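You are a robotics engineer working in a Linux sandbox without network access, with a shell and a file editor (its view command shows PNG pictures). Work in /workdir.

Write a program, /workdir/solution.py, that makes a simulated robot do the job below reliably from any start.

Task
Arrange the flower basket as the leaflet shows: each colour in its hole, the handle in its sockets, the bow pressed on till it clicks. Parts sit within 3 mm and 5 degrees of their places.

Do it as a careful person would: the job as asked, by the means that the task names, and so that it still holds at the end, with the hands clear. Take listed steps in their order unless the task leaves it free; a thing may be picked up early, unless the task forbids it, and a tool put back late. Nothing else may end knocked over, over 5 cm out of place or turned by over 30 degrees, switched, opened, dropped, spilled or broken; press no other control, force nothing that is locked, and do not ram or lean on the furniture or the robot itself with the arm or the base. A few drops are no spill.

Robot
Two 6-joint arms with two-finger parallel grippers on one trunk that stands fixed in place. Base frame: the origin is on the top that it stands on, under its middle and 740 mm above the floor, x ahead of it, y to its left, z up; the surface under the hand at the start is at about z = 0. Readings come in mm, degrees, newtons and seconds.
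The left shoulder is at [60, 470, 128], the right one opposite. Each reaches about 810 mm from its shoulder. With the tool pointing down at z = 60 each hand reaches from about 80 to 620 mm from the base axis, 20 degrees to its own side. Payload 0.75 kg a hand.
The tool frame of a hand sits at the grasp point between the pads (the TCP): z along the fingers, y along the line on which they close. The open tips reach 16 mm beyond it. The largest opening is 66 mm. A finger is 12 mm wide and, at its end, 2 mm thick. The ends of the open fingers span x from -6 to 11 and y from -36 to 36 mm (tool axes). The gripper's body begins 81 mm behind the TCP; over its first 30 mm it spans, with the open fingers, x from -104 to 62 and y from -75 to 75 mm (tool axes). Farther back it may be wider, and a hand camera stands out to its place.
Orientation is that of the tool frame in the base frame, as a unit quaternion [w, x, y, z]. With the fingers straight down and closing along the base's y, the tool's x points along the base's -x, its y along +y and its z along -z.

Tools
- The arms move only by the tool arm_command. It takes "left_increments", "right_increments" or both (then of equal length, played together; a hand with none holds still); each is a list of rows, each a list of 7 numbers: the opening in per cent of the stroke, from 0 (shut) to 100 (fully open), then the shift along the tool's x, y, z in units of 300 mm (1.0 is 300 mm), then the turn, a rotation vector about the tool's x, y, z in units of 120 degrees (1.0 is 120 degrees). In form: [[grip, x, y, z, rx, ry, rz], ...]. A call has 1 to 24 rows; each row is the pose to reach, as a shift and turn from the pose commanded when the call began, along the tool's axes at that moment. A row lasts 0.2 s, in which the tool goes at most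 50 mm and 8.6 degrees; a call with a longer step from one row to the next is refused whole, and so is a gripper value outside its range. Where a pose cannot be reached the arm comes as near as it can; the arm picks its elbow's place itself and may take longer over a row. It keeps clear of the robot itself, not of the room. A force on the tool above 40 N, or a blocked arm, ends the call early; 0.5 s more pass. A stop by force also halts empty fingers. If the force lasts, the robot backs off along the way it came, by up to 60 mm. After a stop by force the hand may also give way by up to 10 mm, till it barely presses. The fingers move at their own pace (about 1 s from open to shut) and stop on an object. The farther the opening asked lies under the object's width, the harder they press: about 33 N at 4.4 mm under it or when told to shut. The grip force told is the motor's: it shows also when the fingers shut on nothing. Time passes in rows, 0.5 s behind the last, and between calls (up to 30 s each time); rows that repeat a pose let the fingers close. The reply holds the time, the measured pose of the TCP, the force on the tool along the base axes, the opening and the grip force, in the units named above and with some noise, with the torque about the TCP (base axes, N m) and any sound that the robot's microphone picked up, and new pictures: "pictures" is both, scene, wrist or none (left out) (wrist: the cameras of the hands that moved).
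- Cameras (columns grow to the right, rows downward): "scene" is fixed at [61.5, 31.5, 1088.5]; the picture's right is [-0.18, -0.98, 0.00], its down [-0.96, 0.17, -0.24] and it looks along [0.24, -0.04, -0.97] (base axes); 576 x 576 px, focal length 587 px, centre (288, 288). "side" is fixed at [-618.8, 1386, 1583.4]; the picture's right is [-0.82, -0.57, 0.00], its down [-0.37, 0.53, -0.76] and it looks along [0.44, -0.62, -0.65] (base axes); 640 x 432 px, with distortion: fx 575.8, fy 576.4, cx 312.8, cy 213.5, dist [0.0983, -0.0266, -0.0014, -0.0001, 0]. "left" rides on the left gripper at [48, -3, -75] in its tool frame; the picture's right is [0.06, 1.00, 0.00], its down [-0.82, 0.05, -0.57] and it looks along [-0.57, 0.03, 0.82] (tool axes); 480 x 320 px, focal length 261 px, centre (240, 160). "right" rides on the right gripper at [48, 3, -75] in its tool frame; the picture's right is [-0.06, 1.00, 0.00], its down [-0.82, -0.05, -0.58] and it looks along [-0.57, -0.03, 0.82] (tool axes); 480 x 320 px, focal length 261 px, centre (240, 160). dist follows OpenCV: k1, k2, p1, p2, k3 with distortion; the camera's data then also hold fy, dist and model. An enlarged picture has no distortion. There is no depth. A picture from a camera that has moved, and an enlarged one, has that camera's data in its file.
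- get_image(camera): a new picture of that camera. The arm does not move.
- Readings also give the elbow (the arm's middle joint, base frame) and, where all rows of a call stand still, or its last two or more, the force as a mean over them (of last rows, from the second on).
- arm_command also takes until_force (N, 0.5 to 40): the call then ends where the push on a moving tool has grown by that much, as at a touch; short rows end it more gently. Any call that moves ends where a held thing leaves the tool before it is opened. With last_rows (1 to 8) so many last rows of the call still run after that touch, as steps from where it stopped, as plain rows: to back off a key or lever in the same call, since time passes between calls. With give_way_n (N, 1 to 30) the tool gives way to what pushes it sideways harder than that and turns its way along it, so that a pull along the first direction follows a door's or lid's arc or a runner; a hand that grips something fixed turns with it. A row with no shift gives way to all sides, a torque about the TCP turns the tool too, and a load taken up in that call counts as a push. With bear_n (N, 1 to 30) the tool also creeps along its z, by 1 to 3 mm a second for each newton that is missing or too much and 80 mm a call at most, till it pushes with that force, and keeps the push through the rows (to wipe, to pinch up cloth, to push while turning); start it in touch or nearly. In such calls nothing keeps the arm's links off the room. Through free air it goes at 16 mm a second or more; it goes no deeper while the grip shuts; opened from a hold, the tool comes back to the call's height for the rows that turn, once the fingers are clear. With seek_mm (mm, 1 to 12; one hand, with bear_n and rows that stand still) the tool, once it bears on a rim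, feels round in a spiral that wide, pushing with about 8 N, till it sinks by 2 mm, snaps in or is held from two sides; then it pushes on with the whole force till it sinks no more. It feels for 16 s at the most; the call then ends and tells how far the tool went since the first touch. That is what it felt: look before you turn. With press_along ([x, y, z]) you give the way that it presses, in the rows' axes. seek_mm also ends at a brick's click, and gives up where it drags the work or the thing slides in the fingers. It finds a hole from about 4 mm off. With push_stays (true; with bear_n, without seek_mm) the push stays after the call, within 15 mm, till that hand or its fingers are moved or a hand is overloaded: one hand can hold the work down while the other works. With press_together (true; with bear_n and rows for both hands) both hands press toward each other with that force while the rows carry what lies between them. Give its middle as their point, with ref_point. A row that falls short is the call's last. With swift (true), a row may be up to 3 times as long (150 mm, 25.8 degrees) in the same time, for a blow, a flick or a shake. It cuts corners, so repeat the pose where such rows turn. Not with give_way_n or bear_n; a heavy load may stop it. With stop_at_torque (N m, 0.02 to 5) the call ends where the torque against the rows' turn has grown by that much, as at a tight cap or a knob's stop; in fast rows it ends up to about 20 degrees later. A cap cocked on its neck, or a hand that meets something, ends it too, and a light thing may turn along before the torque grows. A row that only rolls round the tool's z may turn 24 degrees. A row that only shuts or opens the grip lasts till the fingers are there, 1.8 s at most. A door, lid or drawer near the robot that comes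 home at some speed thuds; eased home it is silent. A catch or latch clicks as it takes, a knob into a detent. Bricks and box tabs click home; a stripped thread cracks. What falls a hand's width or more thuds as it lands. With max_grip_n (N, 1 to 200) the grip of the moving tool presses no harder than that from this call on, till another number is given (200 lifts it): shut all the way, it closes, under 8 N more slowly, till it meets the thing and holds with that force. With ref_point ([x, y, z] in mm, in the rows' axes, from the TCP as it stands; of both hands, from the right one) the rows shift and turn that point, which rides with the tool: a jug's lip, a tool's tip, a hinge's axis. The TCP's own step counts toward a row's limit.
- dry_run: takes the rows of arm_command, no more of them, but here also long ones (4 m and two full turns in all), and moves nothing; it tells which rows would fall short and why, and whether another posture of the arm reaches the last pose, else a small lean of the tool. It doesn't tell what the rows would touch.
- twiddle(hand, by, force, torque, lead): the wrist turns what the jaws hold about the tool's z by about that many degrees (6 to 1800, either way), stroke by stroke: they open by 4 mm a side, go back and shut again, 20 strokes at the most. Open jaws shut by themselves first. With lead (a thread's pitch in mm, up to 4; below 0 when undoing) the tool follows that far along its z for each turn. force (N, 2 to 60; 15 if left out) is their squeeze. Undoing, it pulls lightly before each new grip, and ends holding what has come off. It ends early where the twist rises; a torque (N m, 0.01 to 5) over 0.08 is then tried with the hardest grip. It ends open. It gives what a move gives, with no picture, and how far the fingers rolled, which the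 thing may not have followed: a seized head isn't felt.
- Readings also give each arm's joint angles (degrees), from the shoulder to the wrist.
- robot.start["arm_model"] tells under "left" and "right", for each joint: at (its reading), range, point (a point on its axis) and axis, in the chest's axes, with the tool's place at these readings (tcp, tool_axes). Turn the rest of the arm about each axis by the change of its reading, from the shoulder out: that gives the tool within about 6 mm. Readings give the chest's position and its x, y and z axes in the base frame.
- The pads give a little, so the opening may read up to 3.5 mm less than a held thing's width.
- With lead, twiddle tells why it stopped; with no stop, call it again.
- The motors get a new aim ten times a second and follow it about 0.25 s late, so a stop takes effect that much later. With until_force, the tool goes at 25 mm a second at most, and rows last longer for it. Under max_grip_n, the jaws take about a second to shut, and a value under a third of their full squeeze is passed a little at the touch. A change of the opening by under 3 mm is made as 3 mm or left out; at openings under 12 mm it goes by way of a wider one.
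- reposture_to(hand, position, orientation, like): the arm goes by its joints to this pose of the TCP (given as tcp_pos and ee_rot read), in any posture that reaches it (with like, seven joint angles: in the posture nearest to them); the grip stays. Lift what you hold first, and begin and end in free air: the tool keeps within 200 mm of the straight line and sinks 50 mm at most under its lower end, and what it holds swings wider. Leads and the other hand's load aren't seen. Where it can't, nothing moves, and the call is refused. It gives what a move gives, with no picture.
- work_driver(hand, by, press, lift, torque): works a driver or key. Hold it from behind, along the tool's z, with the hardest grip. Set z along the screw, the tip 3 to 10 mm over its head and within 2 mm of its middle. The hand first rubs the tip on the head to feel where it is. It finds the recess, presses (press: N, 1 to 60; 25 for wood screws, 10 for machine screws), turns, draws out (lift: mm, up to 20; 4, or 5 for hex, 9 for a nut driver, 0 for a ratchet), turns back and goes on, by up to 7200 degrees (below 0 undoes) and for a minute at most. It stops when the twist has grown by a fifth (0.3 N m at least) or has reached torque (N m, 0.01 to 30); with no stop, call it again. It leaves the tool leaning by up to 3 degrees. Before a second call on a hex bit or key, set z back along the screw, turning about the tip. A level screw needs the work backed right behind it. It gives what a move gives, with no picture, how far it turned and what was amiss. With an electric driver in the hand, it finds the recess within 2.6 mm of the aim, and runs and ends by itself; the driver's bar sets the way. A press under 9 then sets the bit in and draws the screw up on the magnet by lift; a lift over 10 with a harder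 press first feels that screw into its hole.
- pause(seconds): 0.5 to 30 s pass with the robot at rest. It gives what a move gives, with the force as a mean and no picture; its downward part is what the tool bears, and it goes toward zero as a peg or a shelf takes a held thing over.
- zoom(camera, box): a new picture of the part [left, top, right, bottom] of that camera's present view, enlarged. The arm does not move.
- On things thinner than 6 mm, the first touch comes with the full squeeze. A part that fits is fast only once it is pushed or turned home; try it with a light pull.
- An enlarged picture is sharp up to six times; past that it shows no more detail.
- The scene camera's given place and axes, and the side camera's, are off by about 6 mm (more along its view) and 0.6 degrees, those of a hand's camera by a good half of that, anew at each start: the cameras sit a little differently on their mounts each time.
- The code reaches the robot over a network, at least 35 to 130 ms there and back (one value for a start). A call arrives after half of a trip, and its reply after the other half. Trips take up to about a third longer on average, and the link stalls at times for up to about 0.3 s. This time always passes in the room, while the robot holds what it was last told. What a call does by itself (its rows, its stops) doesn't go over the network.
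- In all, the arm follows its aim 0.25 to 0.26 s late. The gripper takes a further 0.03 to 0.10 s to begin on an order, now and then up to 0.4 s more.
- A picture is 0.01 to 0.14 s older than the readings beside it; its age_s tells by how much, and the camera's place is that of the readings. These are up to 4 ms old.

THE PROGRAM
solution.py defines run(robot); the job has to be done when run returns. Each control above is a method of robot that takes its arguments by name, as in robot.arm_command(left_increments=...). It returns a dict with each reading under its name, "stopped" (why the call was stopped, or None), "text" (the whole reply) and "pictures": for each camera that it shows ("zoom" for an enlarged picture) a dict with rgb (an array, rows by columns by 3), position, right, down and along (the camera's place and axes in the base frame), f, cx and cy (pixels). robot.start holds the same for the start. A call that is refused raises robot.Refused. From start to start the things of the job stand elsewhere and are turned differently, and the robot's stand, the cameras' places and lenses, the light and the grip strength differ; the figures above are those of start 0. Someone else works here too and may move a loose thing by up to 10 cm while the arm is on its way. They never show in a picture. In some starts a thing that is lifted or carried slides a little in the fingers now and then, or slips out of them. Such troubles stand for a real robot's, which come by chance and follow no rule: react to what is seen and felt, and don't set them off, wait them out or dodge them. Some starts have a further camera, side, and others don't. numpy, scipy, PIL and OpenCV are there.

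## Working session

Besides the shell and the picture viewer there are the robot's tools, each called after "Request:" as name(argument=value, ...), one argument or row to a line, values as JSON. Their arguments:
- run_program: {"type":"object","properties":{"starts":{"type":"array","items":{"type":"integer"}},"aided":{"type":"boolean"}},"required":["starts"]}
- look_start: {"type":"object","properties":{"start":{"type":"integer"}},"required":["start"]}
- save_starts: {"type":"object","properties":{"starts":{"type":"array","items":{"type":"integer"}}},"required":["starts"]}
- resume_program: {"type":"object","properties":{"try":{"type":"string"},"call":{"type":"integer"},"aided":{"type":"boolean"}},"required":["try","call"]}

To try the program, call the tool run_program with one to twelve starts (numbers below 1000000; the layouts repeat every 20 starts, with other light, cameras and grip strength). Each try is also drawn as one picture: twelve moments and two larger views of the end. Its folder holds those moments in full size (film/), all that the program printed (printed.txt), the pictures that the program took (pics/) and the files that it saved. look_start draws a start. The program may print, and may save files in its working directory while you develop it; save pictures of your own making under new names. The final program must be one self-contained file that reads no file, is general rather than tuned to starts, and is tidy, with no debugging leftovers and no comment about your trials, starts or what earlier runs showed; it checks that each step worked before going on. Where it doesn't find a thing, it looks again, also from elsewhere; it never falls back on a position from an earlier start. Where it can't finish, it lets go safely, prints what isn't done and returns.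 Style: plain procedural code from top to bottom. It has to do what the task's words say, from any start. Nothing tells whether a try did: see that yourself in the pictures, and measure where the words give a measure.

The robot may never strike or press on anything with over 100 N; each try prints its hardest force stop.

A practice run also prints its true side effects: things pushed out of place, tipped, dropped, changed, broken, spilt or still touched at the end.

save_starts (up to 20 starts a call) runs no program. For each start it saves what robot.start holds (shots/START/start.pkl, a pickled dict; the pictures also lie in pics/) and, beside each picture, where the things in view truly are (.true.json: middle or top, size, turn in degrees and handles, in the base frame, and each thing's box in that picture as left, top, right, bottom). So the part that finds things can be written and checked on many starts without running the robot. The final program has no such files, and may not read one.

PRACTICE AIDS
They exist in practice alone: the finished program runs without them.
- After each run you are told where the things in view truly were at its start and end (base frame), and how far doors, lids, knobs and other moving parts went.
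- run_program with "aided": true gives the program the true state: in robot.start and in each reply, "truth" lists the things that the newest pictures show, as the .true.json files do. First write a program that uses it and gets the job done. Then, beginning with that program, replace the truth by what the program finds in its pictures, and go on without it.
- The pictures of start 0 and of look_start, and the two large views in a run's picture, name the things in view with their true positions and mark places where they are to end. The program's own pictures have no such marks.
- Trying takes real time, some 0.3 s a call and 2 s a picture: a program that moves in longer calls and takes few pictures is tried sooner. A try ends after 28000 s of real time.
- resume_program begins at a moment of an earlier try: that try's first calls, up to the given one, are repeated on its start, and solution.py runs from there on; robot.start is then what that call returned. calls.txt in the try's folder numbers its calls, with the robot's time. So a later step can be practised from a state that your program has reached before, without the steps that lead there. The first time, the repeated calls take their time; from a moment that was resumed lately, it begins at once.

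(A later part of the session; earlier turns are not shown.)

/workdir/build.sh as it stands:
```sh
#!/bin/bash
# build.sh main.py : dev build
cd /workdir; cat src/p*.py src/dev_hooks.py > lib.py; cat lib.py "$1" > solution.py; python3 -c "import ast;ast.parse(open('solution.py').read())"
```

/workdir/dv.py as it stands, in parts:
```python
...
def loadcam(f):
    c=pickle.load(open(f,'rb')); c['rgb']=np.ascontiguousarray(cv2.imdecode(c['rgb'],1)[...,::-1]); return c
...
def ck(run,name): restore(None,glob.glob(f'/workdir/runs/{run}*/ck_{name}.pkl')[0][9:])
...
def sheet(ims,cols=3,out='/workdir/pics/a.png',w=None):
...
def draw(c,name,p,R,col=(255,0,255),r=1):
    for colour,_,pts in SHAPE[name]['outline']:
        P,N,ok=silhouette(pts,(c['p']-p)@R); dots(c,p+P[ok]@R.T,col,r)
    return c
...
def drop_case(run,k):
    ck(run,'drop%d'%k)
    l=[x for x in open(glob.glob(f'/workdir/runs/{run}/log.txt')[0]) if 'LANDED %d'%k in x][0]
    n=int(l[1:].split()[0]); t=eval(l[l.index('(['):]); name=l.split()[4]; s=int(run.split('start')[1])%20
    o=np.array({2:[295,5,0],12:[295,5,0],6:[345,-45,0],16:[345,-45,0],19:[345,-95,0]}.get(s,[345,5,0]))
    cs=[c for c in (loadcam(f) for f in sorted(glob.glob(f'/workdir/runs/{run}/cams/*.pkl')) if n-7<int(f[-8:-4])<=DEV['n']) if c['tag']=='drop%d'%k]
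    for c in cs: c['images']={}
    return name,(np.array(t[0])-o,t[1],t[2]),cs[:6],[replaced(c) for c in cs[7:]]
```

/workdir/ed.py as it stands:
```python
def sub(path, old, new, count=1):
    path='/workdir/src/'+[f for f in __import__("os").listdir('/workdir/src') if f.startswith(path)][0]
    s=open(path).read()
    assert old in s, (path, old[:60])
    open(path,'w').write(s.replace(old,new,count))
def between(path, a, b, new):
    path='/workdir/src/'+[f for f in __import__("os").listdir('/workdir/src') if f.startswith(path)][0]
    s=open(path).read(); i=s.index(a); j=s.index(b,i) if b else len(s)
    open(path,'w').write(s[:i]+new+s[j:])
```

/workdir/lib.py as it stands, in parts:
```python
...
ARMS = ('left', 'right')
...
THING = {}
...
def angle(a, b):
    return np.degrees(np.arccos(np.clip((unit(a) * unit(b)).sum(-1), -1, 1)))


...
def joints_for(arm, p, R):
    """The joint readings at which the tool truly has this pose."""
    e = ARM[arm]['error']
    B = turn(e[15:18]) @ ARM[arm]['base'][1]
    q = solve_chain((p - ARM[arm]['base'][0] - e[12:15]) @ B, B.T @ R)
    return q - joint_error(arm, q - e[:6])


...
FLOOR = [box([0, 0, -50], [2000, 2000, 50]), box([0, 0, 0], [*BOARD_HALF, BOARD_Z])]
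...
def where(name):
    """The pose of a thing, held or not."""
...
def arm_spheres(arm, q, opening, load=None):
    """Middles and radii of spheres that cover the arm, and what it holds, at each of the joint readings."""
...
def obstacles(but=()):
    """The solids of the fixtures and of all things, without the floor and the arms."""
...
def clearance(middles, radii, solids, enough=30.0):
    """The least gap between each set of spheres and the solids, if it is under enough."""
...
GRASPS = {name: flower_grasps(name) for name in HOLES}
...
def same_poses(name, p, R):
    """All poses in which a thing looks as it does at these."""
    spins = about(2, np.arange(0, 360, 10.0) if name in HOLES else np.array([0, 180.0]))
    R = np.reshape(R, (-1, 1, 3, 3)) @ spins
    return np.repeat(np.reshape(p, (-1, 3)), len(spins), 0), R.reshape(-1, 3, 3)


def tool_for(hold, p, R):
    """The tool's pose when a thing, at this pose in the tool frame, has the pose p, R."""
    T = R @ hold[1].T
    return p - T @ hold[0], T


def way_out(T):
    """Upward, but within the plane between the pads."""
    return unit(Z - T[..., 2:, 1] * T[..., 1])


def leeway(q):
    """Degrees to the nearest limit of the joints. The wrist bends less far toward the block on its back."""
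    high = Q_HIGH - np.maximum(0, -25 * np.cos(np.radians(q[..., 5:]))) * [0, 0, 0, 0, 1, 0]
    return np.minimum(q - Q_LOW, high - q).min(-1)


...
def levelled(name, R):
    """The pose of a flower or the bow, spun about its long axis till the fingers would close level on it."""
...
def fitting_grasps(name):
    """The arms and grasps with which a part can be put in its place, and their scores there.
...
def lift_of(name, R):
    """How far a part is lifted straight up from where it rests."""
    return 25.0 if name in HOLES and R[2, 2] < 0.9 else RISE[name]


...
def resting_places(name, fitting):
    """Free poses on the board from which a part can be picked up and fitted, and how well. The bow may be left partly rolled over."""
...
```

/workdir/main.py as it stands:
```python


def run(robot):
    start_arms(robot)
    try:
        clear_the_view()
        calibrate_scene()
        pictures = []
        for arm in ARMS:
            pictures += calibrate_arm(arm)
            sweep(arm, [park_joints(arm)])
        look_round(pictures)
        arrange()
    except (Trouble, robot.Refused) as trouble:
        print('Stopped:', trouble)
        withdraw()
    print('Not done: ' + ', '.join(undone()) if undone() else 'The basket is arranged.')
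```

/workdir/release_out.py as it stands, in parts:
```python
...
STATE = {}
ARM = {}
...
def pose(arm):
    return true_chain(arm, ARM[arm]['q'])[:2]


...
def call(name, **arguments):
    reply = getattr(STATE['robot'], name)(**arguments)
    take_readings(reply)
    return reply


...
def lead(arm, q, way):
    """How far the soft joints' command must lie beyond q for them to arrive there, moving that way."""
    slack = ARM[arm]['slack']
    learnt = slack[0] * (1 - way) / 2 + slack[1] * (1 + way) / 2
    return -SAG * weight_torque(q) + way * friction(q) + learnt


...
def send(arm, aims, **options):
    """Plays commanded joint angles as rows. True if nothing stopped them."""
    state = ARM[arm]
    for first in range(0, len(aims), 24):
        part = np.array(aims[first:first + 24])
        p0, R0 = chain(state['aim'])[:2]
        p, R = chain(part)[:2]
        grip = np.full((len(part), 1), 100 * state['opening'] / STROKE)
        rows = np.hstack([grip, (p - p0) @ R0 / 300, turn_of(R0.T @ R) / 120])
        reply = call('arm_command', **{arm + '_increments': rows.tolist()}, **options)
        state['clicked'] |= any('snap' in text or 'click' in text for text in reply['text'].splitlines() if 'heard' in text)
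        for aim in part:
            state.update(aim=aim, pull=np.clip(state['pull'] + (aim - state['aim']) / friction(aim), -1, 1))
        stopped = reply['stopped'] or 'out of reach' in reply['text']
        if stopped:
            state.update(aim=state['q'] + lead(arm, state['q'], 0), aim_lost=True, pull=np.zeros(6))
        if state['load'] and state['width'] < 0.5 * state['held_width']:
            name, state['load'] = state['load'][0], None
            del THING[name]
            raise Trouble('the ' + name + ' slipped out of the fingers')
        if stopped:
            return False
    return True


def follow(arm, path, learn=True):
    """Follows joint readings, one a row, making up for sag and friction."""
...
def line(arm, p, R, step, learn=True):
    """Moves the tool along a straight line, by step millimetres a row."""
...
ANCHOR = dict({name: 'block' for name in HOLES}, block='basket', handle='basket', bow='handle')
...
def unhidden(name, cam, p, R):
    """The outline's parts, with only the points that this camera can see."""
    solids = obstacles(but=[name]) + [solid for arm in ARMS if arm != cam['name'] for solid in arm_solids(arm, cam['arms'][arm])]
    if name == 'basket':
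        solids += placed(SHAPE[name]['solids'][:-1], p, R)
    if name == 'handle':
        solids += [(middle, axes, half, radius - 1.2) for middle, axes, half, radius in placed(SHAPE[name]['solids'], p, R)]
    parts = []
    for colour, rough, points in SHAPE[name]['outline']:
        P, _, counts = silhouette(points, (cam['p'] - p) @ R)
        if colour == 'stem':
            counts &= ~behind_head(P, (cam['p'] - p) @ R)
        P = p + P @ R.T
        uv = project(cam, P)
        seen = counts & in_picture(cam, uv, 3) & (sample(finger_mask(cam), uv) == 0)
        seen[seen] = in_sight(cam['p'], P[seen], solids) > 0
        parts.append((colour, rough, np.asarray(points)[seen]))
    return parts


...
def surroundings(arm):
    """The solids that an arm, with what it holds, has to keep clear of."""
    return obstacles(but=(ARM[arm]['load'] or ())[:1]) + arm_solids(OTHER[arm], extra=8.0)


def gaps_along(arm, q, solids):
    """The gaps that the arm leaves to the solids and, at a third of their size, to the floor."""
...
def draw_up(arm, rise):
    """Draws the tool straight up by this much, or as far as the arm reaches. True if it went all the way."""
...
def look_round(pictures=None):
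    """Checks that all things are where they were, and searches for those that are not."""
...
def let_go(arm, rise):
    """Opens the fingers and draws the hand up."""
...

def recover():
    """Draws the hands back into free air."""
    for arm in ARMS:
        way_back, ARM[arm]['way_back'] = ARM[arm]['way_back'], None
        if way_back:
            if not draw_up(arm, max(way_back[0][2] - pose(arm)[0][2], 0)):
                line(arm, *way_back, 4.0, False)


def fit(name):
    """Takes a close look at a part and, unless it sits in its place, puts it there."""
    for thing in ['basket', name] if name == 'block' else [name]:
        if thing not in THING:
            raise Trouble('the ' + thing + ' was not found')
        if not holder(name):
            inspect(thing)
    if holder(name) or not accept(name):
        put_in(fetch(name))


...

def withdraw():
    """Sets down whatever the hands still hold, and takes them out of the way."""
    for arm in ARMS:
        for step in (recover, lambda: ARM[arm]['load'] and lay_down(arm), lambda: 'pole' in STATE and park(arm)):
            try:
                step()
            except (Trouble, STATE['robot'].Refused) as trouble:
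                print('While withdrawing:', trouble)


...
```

```bash
cd /workdir && grep -h STOPPED runs/02[5-9]*/log.txt | cut -c1-150; ls runs/031_start7/ck* runs/031_start6/ck*; sed -n '/DROP handle/,/did not go in/p' runs/031_start3/log.txt | grep -v "travel\|anchor\|shifts" | cut -c1-200 | head -70; python3 - <<'E'
from dv import *
import glob
ims=[]
for run,a,b in (('031_start6',424,427),('031_start7',282,285)):
    for f in sorted(glob.glob(f'runs/{run}/cams/*.pkl')):
        n=int(f[-8:-4])
        if a-2<=n<=b:
            c=loadcam(f); g=f.replace('/cams/','/fits/')
            if os.path.exists(g):
                for name,p,R,cp in pickle.load(open(g,'rb'))[-1:]: draw(dict(c,p=cp),name,p,R,(0,255,255),r=1.0)
            ims.append(c)
sheet(ims,4,w=400)
E
```

```text
[210 248s] STOPPED stopped in row 10 (left hand): the held thing left the tool; the commanded pose is now the measured one
[545 710s] STOPPED stopped in row 17 (right hand): the held thing left the tool; the commanded pose is now the measured one
[441 578s] STOPPED stopped in row 10 (right hand): the held thing left the tool; the commanded pose is now the measured one
[429 563s] STOPPED stopped in row 6 (left hand): the held thing left the tool; the commanded pose is now the measured one
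[505 683s] STOPPED stopped in row 7 (right hand): the held thing left the tool; the commanded pose is now the measured one
[359 471s] STOPPED stopped in row 24 (left hand): the held thing left the tool; the commanded pose is now the measured one
[360 471s] STOPPED stopped (left hand): the held thing left the tool; the commanded pose is now the measured one
runs/031_start6/ck_block.pkl
runs/031_start6/ck_block2.pkl
runs/031_start6/ck_block_in.pkl
runs/031_start6/ck_block_over.pkl
runs/031_start6/ck_bow.pkl
runs/031_start6/ck_bow2.pkl
runs/031_start6/ck_bow3.pkl
runs/031_start6/ck_bow4.pkl
runs/031_start6/ck_bow5.pkl
runs/031_start6/ck_bow6.pkl
runs/031_start6/ck_bow7.pkl
runs/031_start6/ck_bow8.pkl
runs/031_start6/ck_handle.pkl
runs/031_start6/ck_handle2.pkl
runs/031_start7/ck_block.pkl
runs/031_start7/ck_block2.pkl
runs/031_start7/ck_handle.pkl
runs/031_start7/ck_handle2.pkl
runs/031_start7/ck_handle3.pkl
runs/031_start7/ck_handle4.pkl
runs/031_start7/ck_handle5.pkl
runs/031_start7/ck_handle6.pkl
runs/031_start7/ck_handle7.pkl
runs/031_start7/ck_handle8.pkl
runs/031_start7/ck_handle_over.pkl
[278 347s] DROP handle [ -1.18   1.7  238.96]
[279 348s] TROUBLE the handle slipped out of the fingers
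[287 354s] missing handle False
[329 421s] fallen handle 0.34 0.87
[329 421s] find handle 0.87 [-166.13   27.32    9.58] [-0.88  0.31 -0.37]
[330 421s] TRUE block ([346.0, 5.0, 46.0], -90.0, 0) (array([ 0.7, -0.1, 63.3]), 0, False)
[330 421s] TRUE handle ([242.0, 10.0, 35.0], -104.0, 112) (array([-166.1,   27.3,    9.6]), 112, np.True_)
[330 421s] TRUE bow ([260.0, -204.0, 14.0], -163.0, 0) (array([ -84.8, -209.8,    5.5]), 6, False)
[330 421s] CHECKPOINT handle real 697s
[334 446s] refit handle score 0.83 shares [0.96 0.95] p [-166.19   26.13    8.42] z [-0.88  0.29 -0.37] moved [-0.05 -1.19 -1.17] 0.68
[334 446s] sits handle [-167.12   24.85 -176.23] [  -8.1  -112.65  -18.27]
[334 446s] plan handle -19.16 left [ 67.39 -61.87 -35.09] [ 0.81  0.15 -0.57] True
[340 460s] refit handle score 0.85 shares [0.89 0.96 0.91] p [-166.27   25.7     8.55] z [-0.88  0.29 -0.37] moved [-0.09 -0.43  0.14] 0.14
[349 469s] home_in 1 [0.12 0.29 0.24] [0.27 0.42 0.12]
[350 471s] width 9.1
[352 476s] bring handle -3.88
[358 489s] CHECKPOINT handle_over real 746s
[362 489s] load handle shares [0.82 0.89 0.83 0.66] in hand [ 65.75 -62.84 -36.54] change [-1.1  -0.43 -1.69] [ 5.91 -0.35  1.56]
[362 489s] miss [-9.34 13.63 51.14  0.51 14.45 38.79]
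[367 492s] load handle shares [0.8  0.78 0.7  0.63] in hand [ 63.62 -62.88 -36.53] change [-2.13 -0.04  0.02] [-1.55  1.8   0.01]
[367 492s] miss [ 4.88 -3.88 38.23  2.78 -3.85 40.29]
[374 499s] home_in 0 [-0.43 -0.43  0.66  0.21 -0.43 -0.1 ] [0.29 0.45 0.24]
[378 499s] load handle shares [0.76 0.77 1.   0.61] in hand [ 64.95 -62.69 -35.85] change [1.33 0.19 0.68] [ 0.75 -2.04 -1.12]
[378 499s] miss [-6.32 -1.69 22.59 -3.46 -1.66 22.72]
[383 502s] load handle shares [0.81 0.86 0.94 0.65] in hand [ 63.92 -62.85 -35.58] change [-1.03 -0.16  0.27] [-0.34  0.1  -0.32]
[383 502s] miss [-6.99  2.01 45.29 -3.94  2.05 47.14]
[388 505s] load handle shares [0.81 0.79 0.7  0.64] in hand [ 61.52 -62.28 -34.7 ] change [-2.4   0.57  0.88] [-4.73  1.95 -5.07]
[388 505s] miss [  4.69 -21.06  29.11   1.86 -19.97  47.11]
[400 516s] home_in 5 [ 1.55 -2.38 12.87  1.28 -2.37 13.56] [-0.26 -0.12 -0.1 ]
[404 516s] load handle shares [0.81 0.79 1.   0.65] in hand [ 61.73 -62.23 -31.72] change [0.2  0.05 2.98] [ 3.48 -2.44  3.93]
[404 516s] miss [-2.67 11.59 40.63 -1.43 12.19 27.14]
[409 520s] load handle shares [0.88 0.68 0.42 0.74] in hand [ 60.9  -62.   -30.53] change [-0.83  0.23  1.19] [ 2.87 -1.    2.43]
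[409 520s] miss [-6.88 21.67 66.41 -3.68 23.48 43.25]
[414 522s] load handle shares [0.86 0.87 0.92 0.72] in hand [ 60.68 -62.16 -32.65] change [-0.22 -0.16 -2.12] [-1.02  0.46 -0.24]
[414 522s] miss [ 0.97 -1.76 42.18 -2.07 -1.72 43.57]
[427 534s] home_in 4 [-0.64 -0.32 -1.48 -0.32 -0.32 -1.44] [-0.02 -0.75  0.13]
[431 534s] load handle shares [0.78 0.89 0.75 0.66] in hand [ 58.13 -61.81 -31.31] change [-2.55  0.35  1.34] [-0.21  1.02  0.46]
[431 534s] miss [ 2.65 -0.57 17.63  2.43 -0.57 17.12]
[437 541s] home_in 5 [-0.94  0.92 -1.14 -0.68  0.92 -1.11] [-0.01  0.04  0.1 ]
[441 541s] load handle shares [0.83 0.91 0.92 0.68] in hand [ 59.22 -62.35 -30.17] change [ 1.09 -0.54  1.14] [ 1.72 -1.94  0.95]
[441 541s] miss [-5.55  6.48 23.19 -4.07  6.56 18.25]
[446 545s] load handle shares [0.85 0.93 0.79 0.69] in hand [ 62.51 -61.48 -32.64] change [ 3.28  0.86 -2.47] [-1.13  0.43 -1.57]
[446 545s] miss [-5.11  7.03 53.79 -3.26  7.04 54.06]
[451 549s] load handle shares [0.77 0.85 0.89 0.61] in hand [ 61.83 -61.25 -32.2 ] change [-0.68  0.23  0.44] [ 1.77 -2.21  0.58]
[451 549s] miss [-8.27  5.22 43.2  -6.49  5.32 37.94]
[459 557s] home_in 0 [-0.41 -0.17  1.52 -0.1  -0.17  1.52] [-0.    0.22  0.12]
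[463 557s] load handle shares [0.82 0.9  0.94 0.79] in hand [ 61.24 -61.22 -33.29] change [-0.59  0.03 -1.09] [-2.11  2.56 -0.49]
[463 557s] miss [ 7.18 -4.92 20.98  4.98 -4.83 25.55]
[468 560s] load handle shares [0.85 0.87 1.   0.56] in hand [ 61.95 -61.62 -33.61] change [ 0.71 -0.4  -0.32] [ 0.14 -0.06 -0.15]
[468 560s] miss [ 7.76 -0.42 48.54  6.49 -0.3  54.45]
[473 564s] load handle shares [0.76 0.87 0.88 0.65] in hand [ 63.09 -61.5  -33.14] change [1.14 0.11 0.48] [ 1.82 -1.78  1.1 ]
[473 564s] miss [-4.1   5.06 47.38 -2.77  5.15 42.34]
[486 576s] home_in 3 [ 0.69 -0.53  0.18  0.04 -0.53 -0.77] [ 0.35 -0.46 -0.25]
[490 576s] load handle shares [0.81 0.85 0.65 0.76] in hand [ 61.56 -61.25 -33.73] change [-1.52  0.26 -0.59] [-0.08  1.49  2.34]
[490 576s] miss [ 5.73  4.02 23.4   3.14  4.16 17.59]
[495 580s] load handle shares [0.87 0.87 0.21 0.69] in hand [ 62.96 -61.51 -34.1 ] change [ 1.4  -0.26 -0.38] [ 0.88 -0.4   1.04]
[495 580s] miss [ 4.74 14.62 56.99  3.2  14.91 47.8 ]
[500 583s] load handle shares [0.75 0.76 0.87 0.61] in hand [ 62.6  -61.76 -33.57] change [-0.36 -0.25  0.54] [-3.43  1.6  -2.96]
[500 583s] miss [  6.53 -14.13  35.99   3.94 -13.61  48.28]
[513 595s] home_in 5 [ 0.3   0.6  -0.3   0.67  0.6  -2.48] [0.82 0.45 0.14]
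[517 595s] load handle shares [0.76 0.83 0.92 0.81] in hand [ 60.35 -61.66 -30.95] change [-2.25  0.1   2.61] [ 2.88 -0.99  1.24]
[517 595s] miss [-4.39  6.8  21.91  0.26  7.16 12.56]
[518 599s] TROUBLE the handle did not go in
```

View /workdir/pics/a.png

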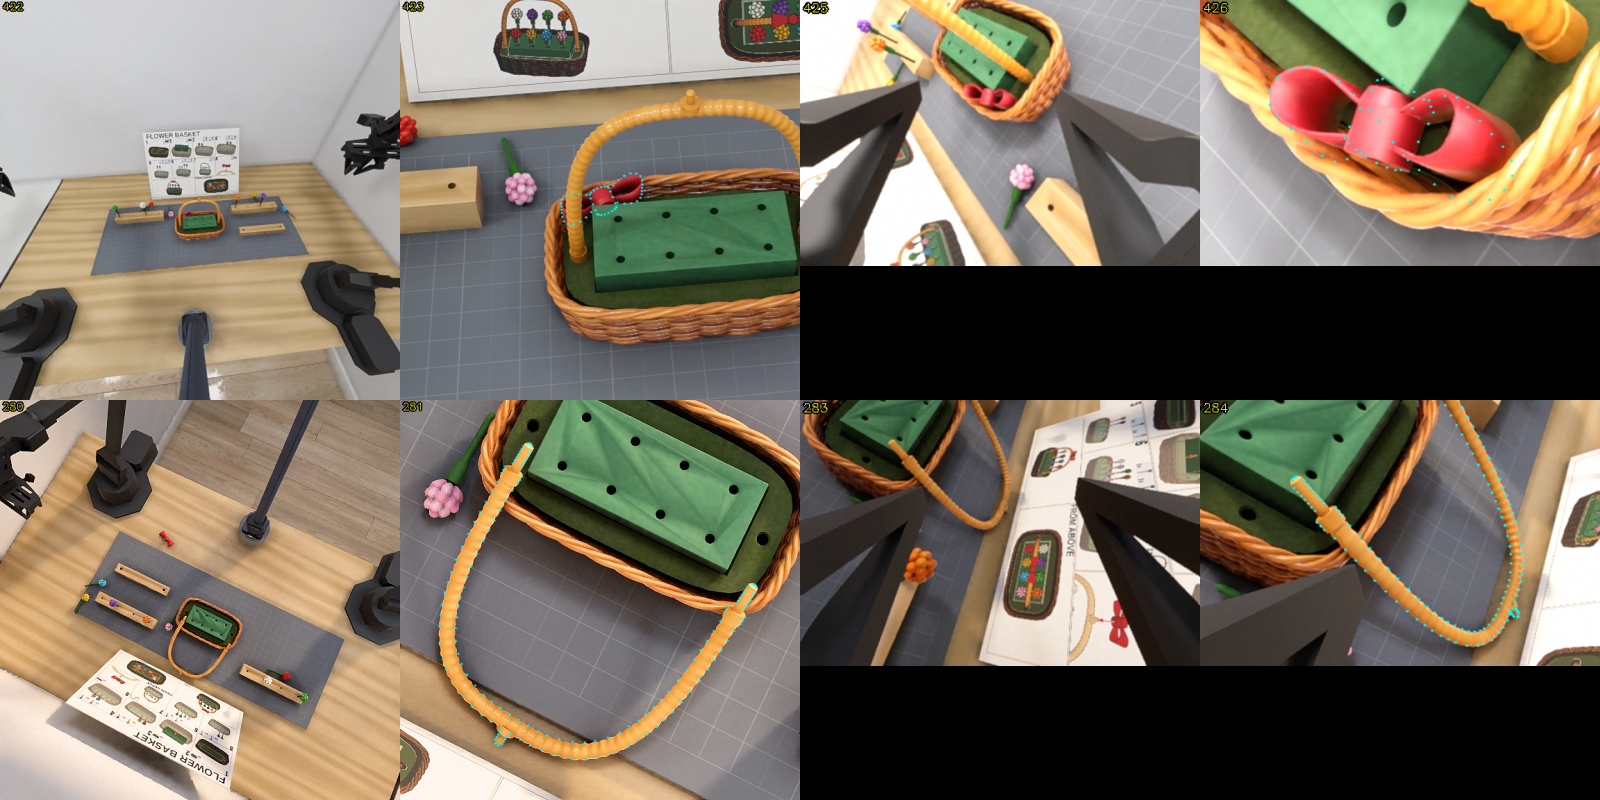

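```bash
cd /workdir && ./build.sh main.py && cat > t48.py <<'E'
from dv import *
for run,k,name in (('031_start7','handle3','handle'),('031_start6','bow3','bow')):
    THING.clear(); ck(run,k)
    p,R=where(name); print(name,p,R[:,2],R[:,1])
    solids=obstacles(but=[name]); rows=[]
    for arm in ARMS:
        for g in GRASPS[name]:
            pp,RR=same_poses(name,p,levelled(name,R))
            P,T=tool_for((g['p'],g['R']),pp,RR)
            for i in range(2):
                lean=angle(T[i,:,2],-Z)
                if lean>70: continue
                q=joints_for(arm,P[i]+np.array([0,.3,.6,1])[:,None]*lift_of(name,R)*way_out(T[i]),T[i])
                if leeway(q).min()<2: continue
                m,r=arm_spheres(arm,q,g['opening'])
                rows.append((arm,g['width'],round(lean),round(leeway(q).min()),round(clearance(m[:1],r,FLOOR)[0],1),round(clearance(m,np.where(r>0,r+3,0),solids).min(),1),round(T[i,2,1],2)))
    rows.sort(key=lambda r:-min(r[4],r[5]))
    print('   ',len(rows),[tuple(map(lambda x:x if isinstance(x,str) else float(x),r)) for r in rows[:8]])
    pl=resting_places(name,fitting_grasps(name)); print(len(pl[0]),pl[2][:10],pl[0][:4])
E
python3 t48.py
```

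```text
handle [163.85 -10.17  10.71] [ 0.9  -0.11 -0.42] [ 0.1   0.99 -0.05]
    44 [('left', 11.0, 6.0, 11.0, 27.0, 30.0, 0.11), ('left', 11.0, 6.0, 16.0, 27.0, 30.0, -0.11), ('left', 11.0, 12.0, 20.0, 26.3, 30.0, 0.11), ('left', 11.0, 12.0, 24.0, 26.2, 30.0, -0.11), ('right', 11.0, 5.0, 11.0, 25.7, 24.8, 0.08), ('left', 11.0, 6.0, 11.0, 22.0, 30.0, 0.11), ('left', 11.0, 6.0, 16.0, 22.0, 30.0, -0.11), ('left', 11.0, 12.0, 20.0, 21.4, 28.0, 0.11)]
0 [] []
bow [29.65 55.95 55.52] [0.92 0.31 0.23] [-0.31  0.95 -0.01]
    80 [('left', 57.5, 58.0, 14.0, 7.9, -4.8, 0.01), ('right', 57.5, 58.0, 28.0, 7.9, -4.8, 0.01), ('left', 57.5, 58.0, 14.0, 6.6, -7.0, 0.01), ('right', 57.5, 58.0, 28.0, 6.6, -7.0, 0.01), ('left', 57.5, 58.0, 15.0, 30.0, -7.1, -0.01), ('right', 57.5, 58.0, 28.0, 30.0, -7.1, -0.01), ('left', 57.5, 9.0, 5.0, 30.0, -7.8, 0.01), ('left', 57.5, 66.0, 12.0, 30.0, -8.3, -0.01)]
640 [-3.14 -3.14 -3.14 -3.14 -3.14 -3.14 -3.14 -3.14 -3.15 -3.15] [[-115.    0.    6.]
 [-115.    0.    6.]
 [-115.    0.    6.]
 [-115.    0.    6.]]
```

```bash
cd /workdir && python3 - <<'E'
from ed import *
sub('p1','''            state.update(aim=state['q'] + lead(arm, state['q'], 0), aim_lost=True, pull=np.zeros(6))
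''','''            call('pause', seconds=1.5)
            state.update(aim=state['q'] + lead(arm, state['q'], 0), aim_lost=True, pull=np.zeros(6))
''')
sub('p5','''    solids = obstacles(but=[name])
    grips = [grip for grip in GRASPS[name] if grip['final']]
''','''    if ANCHOR[name] not in THING:
        return []
    solids = obstacles(but=[name])
    grips = [grip for grip in GRASPS[name] if grip['final']]
''')
between('p6','def withdraw():',None,'''def set_down_here(arm):
    """Lowers the held part straight down as far as there is room, and lets it go."""
    tool, T = pose(arm)
    path = joints_for(arm, tool - np.arange(0, 400, 4.0)[:, None] * Z, T)
    free = np.cumprod(gaps_along(arm, path, surroundings(arm)).min(1) > 0.7).sum()
    follow(arm, path[:max(free, 1)])
    let_go(arm, 28)


def withdraw():
    """Sets down whatever the hands still hold, and takes them out of the way."""
    for arm in ARMS:
        for step in (back_out, lay_down, set_down_here, park):
            try:
                if step is back_out or ('pole' in STATE if step is park else ARM[arm]['load']):
                    step(arm)
            except (Trouble, STATE['robot'].Refused) as trouble:
                print('While withdrawing:', trouble)
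''')
between('p6','def recover():','def fit(name):','''def back_out(arm):
    """Draws a hand that was stopped among things back into free air."""
    way_back, ARM[arm]['way_back'] = ARM[arm]['way_back'], None
    if way_back and not draw_up(arm, max(way_back[0][2] - pose(arm)[0][2], 0)):
        line(arm, *way_back, 4.0, False)


''')
sub('p6','''            recover()
            look_round()''','''            for arm in ARMS:
                back_out(arm)
            look_round()''')
E
python3 release.py; awk 'length>140{print FILENAME": "FNR": "length}' release_out.py; cat src/p3_camera.py
```

```text
unused globals set()
undefined set()
lines 2199 long 4
release_out.py: 213: 143
release_out.py: 384: 142
release_out.py: 445: 141
release_out.py: 1358: 142
# ---------------------------------------------------------------- cameras

def camera(picture):
    u, _, v = np.linalg.svd(np.column_stack([picture['right'], picture['down'], picture['along']]))
    return {'p': np.array(picture['position'], float), 'R': u @ v, 'f': float(picture['f']),
            'c': np.array([picture['cx'], picture['cy']], float) - 0.5, 'rgb': np.asarray(picture['rgb'])}


def project(cam, points):
    local = (np.asarray(points, float) - cam['p']) @ cam['R']
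    return cam['c'] + cam['f'] * local[..., :2] / np.maximum(local[..., 2:], 1e-3)


def rays(cam, uv):
    d = (np.asarray(uv, float) - cam['c']) / cam['f']
    return np.concatenate([d, np.ones_like(d[..., :1])], -1) @ cam['R'].T


def on_level(cam, uv, z):
    d = rays(cam, uv)
    return cam['p'] + d * ((z - cam['p'][2]) / np.minimum(d[..., 2:], -1e-3))


def pixel_grid(cam):
    rows, columns = cam['rgb'].shape[:2]
    return np.stack(np.meshgrid(np.arange(columns), np.arange(rows)), -1).astype(float)


def in_picture(cam, uv, margin=1):
    return np.all((uv >= margin) & (uv <= np.array(cam['rgb'].shape[1::-1]) - 1 - margin), -1)


def sample(image, uv):
    flat = np.asarray(uv, np.float32).reshape(-1, 2)
    count = len(flat)
    flat = np.vstack([flat, np.zeros((-count % 512, 2), np.float32)]).reshape(-1, 512, 2)
    values = cv2.remap(image, flat, None, cv2.INTER_LINEAR, borderMode=cv2.BORDER_REPLICATE)
    return values.reshape((-1,) + image.shape[2:])[:count].reshape(np.shape(uv)[:-1] + image.shape[2:])


def disk(size):
    return cv2.getStructuringElement(cv2.MORPH_ELLIPSE, (int(size) | 1, int(size) | 1))


def hand_camera(arm, q=None):
    """The true pose of a hand's camera, with its lens and no picture."""
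    state = ARM[arm]
    q = state['q'] if q is None else q
    p, R = true_chain(arm, q)[:2]
    e = state['error']
    return {'p': p + R @ (state['mount'][0] + e[6:9]), 'R': R @ turn(e[9:12]) @ state['mount'][1],
            'f': state['lens'][0], 'c': state['lens'][1], 'name': arm, 'tool': (p, R), 'width': state['width'], 'q': q}


def placed_camera(name):
    return STATE['scene'] if name == 'scene' else hand_camera(name)


def with_picture(name, picture):
    seen = camera(picture)
    return dict(placed_camera(name), f=seen['f'], c=seen['c'], rgb=seen['rgb'], images={},
                arms={arm: ARM[arm]['q'] for arm in ARMS})


def finger_mask(cam, margin=1.2):
    """The pixels that a hand's own fingers may hide."""
    images = cam.setdefault('images', {})
    if margin not in images:
        images[margin] = mask = np.zeros(cam['rgb'].shape[:2], np.uint8)
        for points in finger_points(cam['width']) if cam['name'] != 'scene' else []:
            uv = project(cam, cam['tool'][0] + points[points[:, 2] > -50] @ cam['tool'][1].T)
            hull = cv2.convexHull(np.clip(uv, -9000, 9000).astype(np.int32))
            cv2.fillConvexPoly(mask, hull, 1)
            cv2.polylines(mask, [hull], True, 1, int(2 * margin * cam['f'] / 100) + 1)
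    return images[margin]


def look(name):
    return with_picture(name, call('get_image', camera=name)['pictures'][name])


def zoom(name, frame):
    return with_picture(name, call('zoom', camera=name, box=np.round(frame).astype(int).tolist())['pictures']['zoom'])


def look_closely(name, points, margin=10.0):
    """An enlarged picture that holds the points, with a margin in millimetres."""
    cam = placed_camera(name)
    size = 2 * cam['c'] + 1
    points = np.reshape(points, (-1, 3))
    uv = project(cam, points) + 0.5
    pad = (margin * cam['f'] / np.maximum((points - cam['p']) @ cam['R'][:, 2], 20))[:, None]
    low, high = np.clip((uv - pad).min(0), 0, size), np.clip((uv + pad).max(0), 0, size)
    half = size / 2 * np.clip(((high - low) / size).max(), 1 / 6, 1)
    middle = np.clip((low + high) / 2, half, size - half)
    return zoom(name, np.r_[middle - half, middle + half])


# ---------------------------------------------------------------- calibration by the board's grid

def tints(rgb):
    """Warmth and greenness of each pixel, whatever its brightness."""
    r, g, b = np.moveaxis(np.log(np.asarray(rgb, np.float32) + 4), -1, 0)
    return np.stack([r - b, g - (r + b) / 2], -1)


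def grid_points(cam, margin=30):
    """Pixels on the thin bright lines of the board, and their weights."""
    ground = on_level(cam, pixel_grid(cam), BOARD_Z)
    distance = norm(ground - cam['p'])
    inside = (abs(ground[..., 0]) < 135 + margin) & (abs(ground[..., 1]) < 385 + margin)
    inside &= 20 * cam['f'] * (cam['p'][2] - BOARD_Z) / distance ** 2 > 7
    if inside.sum() < 2000:
        return np.zeros((0, 2)), np.zeros(0)
    width = cam['f'] / np.median(distance[inside]) * 0.5
    size = int(2 * np.ceil(1.5 + width) + 1)
    smooth = cv2.medianBlur(cam['rgb'], size + 2)
    light = np.log(smooth.astype(np.float32).mean(-1) + 4)
    tint = tints(smooth)
    grey = (tint[..., 0] < 0.3) & (tint[..., 0] > -0.65) & (abs(tint[..., 1]) < 0.14) & (light > 3.6) & (light < 5.4)
    usable = inside & (cv2.erode(grey.astype(np.uint8), disk(5)) > 0) & (finger_mask(cam, 6) == 0)
    usable &= cv2.morphologyEx(light, cv2.MORPH_GRADIENT, disk(size + 2)) < 0.16
    if usable.sum() < 1000:
        return np.zeros((0, 2)), np.zeros(0)
    ridge = cv2.GaussianBlur(np.log(cam['rgb'].astype(np.float32).mean(-1) + 4) - light, (0, 0), max(0.6, width / 2))
    ridge -= 0.5 * cv2.blur(ridge, (2 * size + 1, 2 * size + 1))
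    noise = 1.48 * np.median(abs(ridge[usable] - np.median(ridge[usable])))
    v, u = np.nonzero(usable & (ridge > max(0.02, 2.8 * noise)))
    keep = slice(None, None, len(u) // 6000 + 1)
    return np.column_stack([u, v])[keep].astype(float), np.minimum(ridge[v, u], 0.12)[keep]


def grid_fit(cam, uv, weight, widths=(3, 2, 1.5, 1, 0.7, 0.7, 0.7)):
    """Moves a camera till the points lie on grid lines. Returns it, its information and a score."""
    p, R = cam['p'], cam['R']
    local = rays(dict(cam, R=np.eye(3)), uv)
    damping = np.diag([1 / 25] * 3 + [1 / np.radians(2) ** 2] * 3)
    each = np.arange(len(uv))
    for width in widths:
        d = local @ R.T
        depth = (BOARD_Z - p[2]) / np.minimum(d[:, 2], -1e-3)
        reach = d * depth[:, None]
        ground = p + reach
        slope = np.concatenate([np.tile(np.eye(2), (len(d), 1, 1)), -(d[:, :2] / d[:, 2:])[..., None]], -1)
        size = np.hypot(norm((slope @ R)[..., :2]) * depth[:, None] / cam['f'], 0.3)
        off = ((ground[:, :2] + [0, 10]) % 20 - 10) / size
        nearer = abs(off).argmin(1)
        off, slope = off[each, nearer], slope[each, nearer] / size[each, nearer, None]
        J = np.hstack([slope, np.cross(reach, slope)])
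        on_grid = (abs(ground[:, 0]) < 131.5) & (abs(ground[:, 1]) < 381.5)
        weighted = J.T * (1.25 * on_grid * weight / (1 + (off / width) ** 2) ** 2)
        information = weighted @ J
        step = np.linalg.solve(information + damping, -weighted @ off)
        p, R = p + step[:3], turn(np.degrees(step[3:])) @ R
    score = np.average(np.exp(-off ** 2 / 2) - np.minimum(0.9, size.sum(1) / 8), weights=weight * on_grid + 1e-9)
    return dict(cam, p=p, R=R), information, score


def grid_search(cam, uv, weight, degrees, millimetres):
    """As grid_fit, for a camera that may be off by this much. It may end whole squares off."""
    ground = on_level(cam, uv, BOARD_Z)
    distance = norm(ground - cam['p'])
    spread = norm(ground - np.median(ground[distance <= np.percentile(distance, 70)], 0))
    order = np.argsort(spread)
    core = order[:max(300, (spread < 80).sum())]
    core = core[::len(core) // 600 + 1]
    d = rays(cam, uv[core])
    steps = np.arange(-(degrees // 1.5), degrees // 1.5 + 1) * 1.5
    height = cam['p'][2] - BOARD_Z
    count = millimetres // (0.025 * height)
    heights = height * (1 + 0.025 * np.arange(-count, count + 1))
    found = []
    for a, b in itertools.product(steps, steps):
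        turns = about(2, steps) @ turn([a, b, 0])
        e = d @ np.swapaxes(turns, 1, 2)
        waves = np.exp(-0.1j * np.pi * heights[:, None, None, None] * e[..., :2] / e[..., 2:])
        sums = np.einsum('hknj,n->hkj', waves, weight[core])
        strength = np.sqrt(abs(sums)).sum(-1)
        i, k = np.unravel_index(strength.argmax(), strength.shape)
        xy = [10, 0] - np.angle(sums[i, k]) * 10 / np.pi
        xy += 20 * np.round((cam['p'][:2] - xy) / 20)
        found.append((strength[i, k], dict(cam, p=np.r_[xy, heights[i] + BOARD_Z], R=turns[k] @ cam['R'])))
    fits = []
    for _, fit in sorted(found, key=lambda f: -f[0])[:4]:
        for radius in (90, 140):
            near = order[:max(300, (spread < radius).sum())]
            fit = grid_fit(fit, uv[near], weight[near], (3, 2, 1.5))[0]
        fits.append(grid_fit(fit, uv, weight))
    return max(fits, key=lambda f: f[2])


def outline_contrast(cam, tint, gap=4.0):
    """How sharply the tint changes across each of the board's two pairs of edges, as this camera would see them."""
    scores = []
    for axis in (0, 1):
        along = np.arange(-BOARD_HALF[1 - axis], BOARD_HALF[1 - axis], 4.0)
        total = 0.0
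        for sign in (-1, 1):
            points = np.zeros((2, len(along), 3))
            points[..., 1 - axis] = along
            points[0, :, axis], points[0, :, 2] = sign * (BOARD_HALF[axis] - gap), BOARD_Z
            points[1, :, axis] = sign * (BOARD_HALF[axis] + gap)
            uv = project(cam, points)
            inner, outer = sample(tint, uv)
            seen = in_picture(cam, uv).all(0) & (inner[:, 0] < 0.3)
            total += np.clip(outer[:, 0] - inner[:, 0], -0.4, 0.4)[seen].sum()
        scores.append(total)
    return np.array(scores)


def count_squares(views):
    """The shift by whole grid squares that fits the cameras to the board's outline, and the weaker contrast."""
    shifts = [np.array([i, j, 0]) for i in range(-60, 61, 20) for j in range(-60, 61, 20)]
    scores = 0
    for cam in views:
        tint = tints(cv2.GaussianBlur(cam['rgb'], (0, 0), 0.7))
        scores = scores + np.array([outline_contrast(dict(cam, p=cam['p'] + shift), tint) for shift in shifts])
    best = scores.sum(1).argmax()
    return shifts[best], scores[best].min()


def joined_points(cam, parts, margin):
    """The grid points of enlarged pictures, as pixels of cam."""
    points = [grid_points(part, margin) for part in parts]
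    uv = [(found[0] - part['c']) * cam['f'] / part['f'] + cam['c'] for found, part in zip(points, parts)]
    return np.vstack(uv), np.concatenate([found[1] for found in points])


def neutral_tint(colours):
    """The tint of a white thing, from colours of the bluish grey board."""
    return np.median(tints(colours), 0) + np.float32([0.08, 0.02])


def find_board(cam):
    """The board's middle and turn in the base frame, from a whole picture of the scene camera."""
    tint = tints(cv2.GaussianBlur(cam['rgb'], (0, 0), 0.7))[..., 0]
    xs, ys = np.arange(-50, 750, 2.0), np.arange(-720, 720, 2.0)
    plane = np.stack([*np.meshgrid(xs, ys, indexing='ij'), np.full((len(xs), len(ys)), 3.0)], -1)
    best = (-np.inf, None, None)
    for yaw in np.arange(-10, 10.1, 1.0):
        uv = project(cam, plane @ about(2, yaw).T)
        flat = sample(tint, uv)
        seen = in_picture(cam, uv)
        score = 0
        for axis, length in ((0, (401, 1)), (1, (1, 151))):
            rise = np.clip(np.roll(flat, -3, axis) - np.roll(flat, 3, axis), -0.4, 0.4) * seen
            rise = cv2.boxFilter(rise.astype(np.float32), -1, length, normalize=False, borderType=cv2.BORDER_CONSTANT)
            half = int(BOARD_HALF[axis] / 2)
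            score = score + (np.roll(rise, -half, axis) - np.roll(rise, half, axis)) * (1 + axis)
        score = cv2.blur(score, (3, 3))[100:300, 220:500]
        i, j = np.unravel_index(score.argmax(), score.shape)
        if score[i, j] > best[0]:
            best = (score[i, j], about(2, yaw) @ [xs[100 + i], ys[220 + j], 0], yaw)
    if best[0] < 100:
        raise Trouble('the parts board was not found')
    return best[1], best[2]


def calibrate_scene():
    """Places the scene camera and, roughly, the arms in the board frame."""
    cam = camera(call('get_image', camera='scene')['pictures']['scene'])
    middle, yaw = find_board(cam)
    B = about(2, -yaw)
    for arm in ARMS:
        ARM[arm]['base'] = (B @ (ARM[arm]['shoulder'] - middle), B)
    STATE['pole'] = B @ -middle
    STATE['scene'] = cam = dict(cam, p=B @ (cam['p'] - middle), R=B @ cam['R'], name='scene')
    views = [look_closely('scene', corners_of([0, y, BOARD_Z], [140, 140, 0]), 0) for y in (-270, 0, 270)]
    uv, weight = joined_points(views[0], views, 10)
    if len(uv) > 500:
        fit, _, score = grid_search(views[0], uv, weight, 1.5, 30)
        if score > 0.3:
            cam.update(p=fit['p'], R=fit['R'])
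            cam['p'] = cam['p'] + count_squares([cam])[0]
    board = [[x, y, BOARD_Z] for x in range(-140, 141, 10) for y in range(-390, 391, 10)]
    STATE['neutral'] = {'scene': neutral_tint(sample(cam['rgb'], project(cam, board)))}


def corners_of(middle, half):
    return np.asarray(middle, float) + np.array(list(itertools.product((-1, 1), repeat=3))) * half


def view_terms(arm, view):
    """By how much a measured camera pose differs from the arm's model, and how the errors would move it."""
    q, p, R, _ = view
    cam = hand_camera(arm, q)
    _, tool, P, A = true_chain(arm, q)

    def spins(axes, points):
        return np.radians(np.hstack([np.cross(axes, cam['p'] - points), axes]))

    def shifts(axes):
        return np.hstack([axes, 0 * axes])

    joints = spins(A, P)
    sag = joints * weight_torque(q)[:, None]
    J = np.vstack([joints, shifts(tool.T), spins(tool.T, cam['p']), shifts(np.eye(3)), spins(np.eye(3), P[0]),
                   sag[1], sag[2], sag[3] + sag[4]]).T
    return np.r_[p - cam['p'], np.radians(turn_of(R @ cam['R'].T))], J


def fit_arm(arm, rounds=1):
    """Fits the arm's errors to all its views; later views count for more."""
    state = ARM[arm]
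    for _ in range(rounds):
        H = np.diag(1 / ERROR_SIZE ** 2)
        g = -H @ state['error']
        for age, view in enumerate(reversed(state['views'])):
            miss, J = view_terms(arm, view)
            weight = view[3] / (1 + miss @ view[3] @ miss / (30 if rounds == 1 else 1e4)) * (0.25 + 0.75 * 0.8 ** age)
            H += J.T @ weight @ J
            g += J.T @ weight @ miss
        state['error'] = state['error'] + np.linalg.solve(H, g)
    state['spread'] = np.linalg.inv(H)


def with_grid(cam, margin):
    """A hand's whole picture with its grid points, from enlarged parts of it where it is too blurred."""
    cam['grid'] = grid_points(cam, margin)
    if len(cam['grid'][0]) < 2500:
        frames = [0, 0, 240, 160], [240, 0, 480, 160], [120, 110, 360, 270]
        cam['grid'] = joined_points(cam, [zoom(cam['name'], frame) for frame in frames], margin)
    return cam


def replaced(cam):
    """A hand's earlier picture, placed by the present calibration."""
    now = hand_camera(cam['name'], cam['q'])
    return dict(cam, p=now['p'], R=now['R'], tool=now['tool'], images={})


def grid_view(cam, fit, information, score):
    """What a grid fit tells about the arm, or None if it is poor or at odds with a good calibration."""
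    state = ARM[cam['name']]
    doubt = np.linalg.inv(16 * information + 1e-6 * np.eye(6)) + np.diag([0.2 ** 2] * 3 + [np.radians(0.05) ** 2] * 3)
    view = (cam['q'], fit['p'], fit['R'], np.linalg.inv(doubt))
    if len(state['views']) >= 5:
        miss, J = view_terms(cam['name'], view)
        if miss @ np.linalg.solve(doubt + J @ state['spread'] @ J.T, miss) > 250:
            return None
    return view if score > 0.3 else None


def learn_from(cam):
    """Adds a hand's picture of the grid to its arm's calibration. True if the picture was of use."""
    state = ARM[cam['name']]
    uv, weight = cam['grid']
    if len(uv) < 400:
        return False
    fit = cam
    if not state['views']:
        fit = grid_search(cam, uv, weight, 10.5, 20)[0]
        shift, contrast = count_squares([fit])
        if contrast < 3:
            return False
        fit = dict(fit, p=fit['p'] + shift)
    elif len(state['views']) < 5:
        fit = grid_search(cam, uv, weight, 3, 8)[0]
        fit = dict(fit, p=fit['p'] + 20 * np.round((cam['p'] - fit['p']) / 20) * [1, 1, 0])
    view = grid_view(cam, *grid_fit(fit, uv, weight))
    if view:
        state['views'] = state['views'][:12] + state['views'][12:][-25:] + [view]
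        fit_arm(cam['name'], 3 if len(state['views']) <= 5 else 1)
    return bool(view)


def look_by_hand(arm):
    """A whole picture of a hand's camera, which also keeps the calibration fresh."""
    cam = look(arm)
    cam['grid'] = grid_points(cam, 10)
    if len(cam['grid'][0]) > 1200:
        learn_from(cam)
    return replaced(cam)


# Tool poses of the left hand, high above all things: x, y, z, heading and lean.
CORNER_VIEWS = [(-20, 300, 235, -10, -10), (-40, 330, 245, 10, -15), (20, 300, 240, 50, -10), (40, 290, 235, 110, -10)]
FURTHER_VIEWS = [(-30, 250, 235, -45, -20), (-70, 130, 225, -80, -5), (-50, 60, 225, -60, 15), (-80, 150, 225, -10, -10),
                 (0, 200, 235, -140, -15), (30, 300, 240, -160, 0), (0, 320, 240, -90, -25), (-20, 260, 235, 0, -20),
                 (-20, 230, 235, 60, -10), (-50, 330, 240, 10, 0)]


def calibrate_arm(arm):
    """Shows the hand's camera the board from many postures, high above all things. Returns the pictures."""
    s, state = SIDE[arm], ARM[arm]
    for attempt in range(3):
        state.update(views=[], error=0 * ERROR_SIZE)
        pictures = []
        for x, y, z, heading, lean in CORNER_VIEWS[attempt:] + FURTHER_VIEWS:
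            q = joints_for(arm, np.array([x, s * y, z]), pointing(s * heading, lean))
            if within_limits(q) and bool(state['views']) != ((x, y, z, heading, lean) in CORNER_VIEWS):
                sweep(arm, [q])
                pictures.append(with_grid(look(arm), 10 if state['views'] else 60))
                learn_from(pictures[-1])
        if len(state['views']) < 5:
            continue
        for _ in range(2):
            fit_arm(arm)
            state['error'][12:15] += count_squares(map(replaced, pictures))[0]
            views = [grid_view(cam, *grid_fit(replaced(cam), *cam['grid'])) for cam in pictures if len(cam['grid'][0]) > 400]
            state['views'] = [view for view in views if view]
        if len(state['views']) >= 7:
            fit_arm(arm)
            STATE['neutral'][arm] = neutral_tint(np.vstack([sample(cv2.medianBlur(cam['rgb'], 9), cam['grid'][0]) for cam in pictures
                                                            if len(cam['grid'][0])]))
            return [replaced(cam) for cam in pictures]
    raise Trouble('the ' + arm + ' arm could not be calibrated on the board')


PARK = np.array([12.0, -24, 104, 0, 85, 0])


def park_joints(arm):
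    return PARK * [SIDE[arm], 1, 1, 1, 1, 1]


def clear_the_view():
    """Lifts both hands and swings them out beside the board."""
    for arm in ARMS:
        p, R = chain(ARM[arm]['q'])[:2]
        high = solve_chain(p * [0.93, 0.93, 0] + Z * max(p[2], 140), R)
        reset_aim(arm, high)
        sweep(arm, [park_joints(arm)])
```

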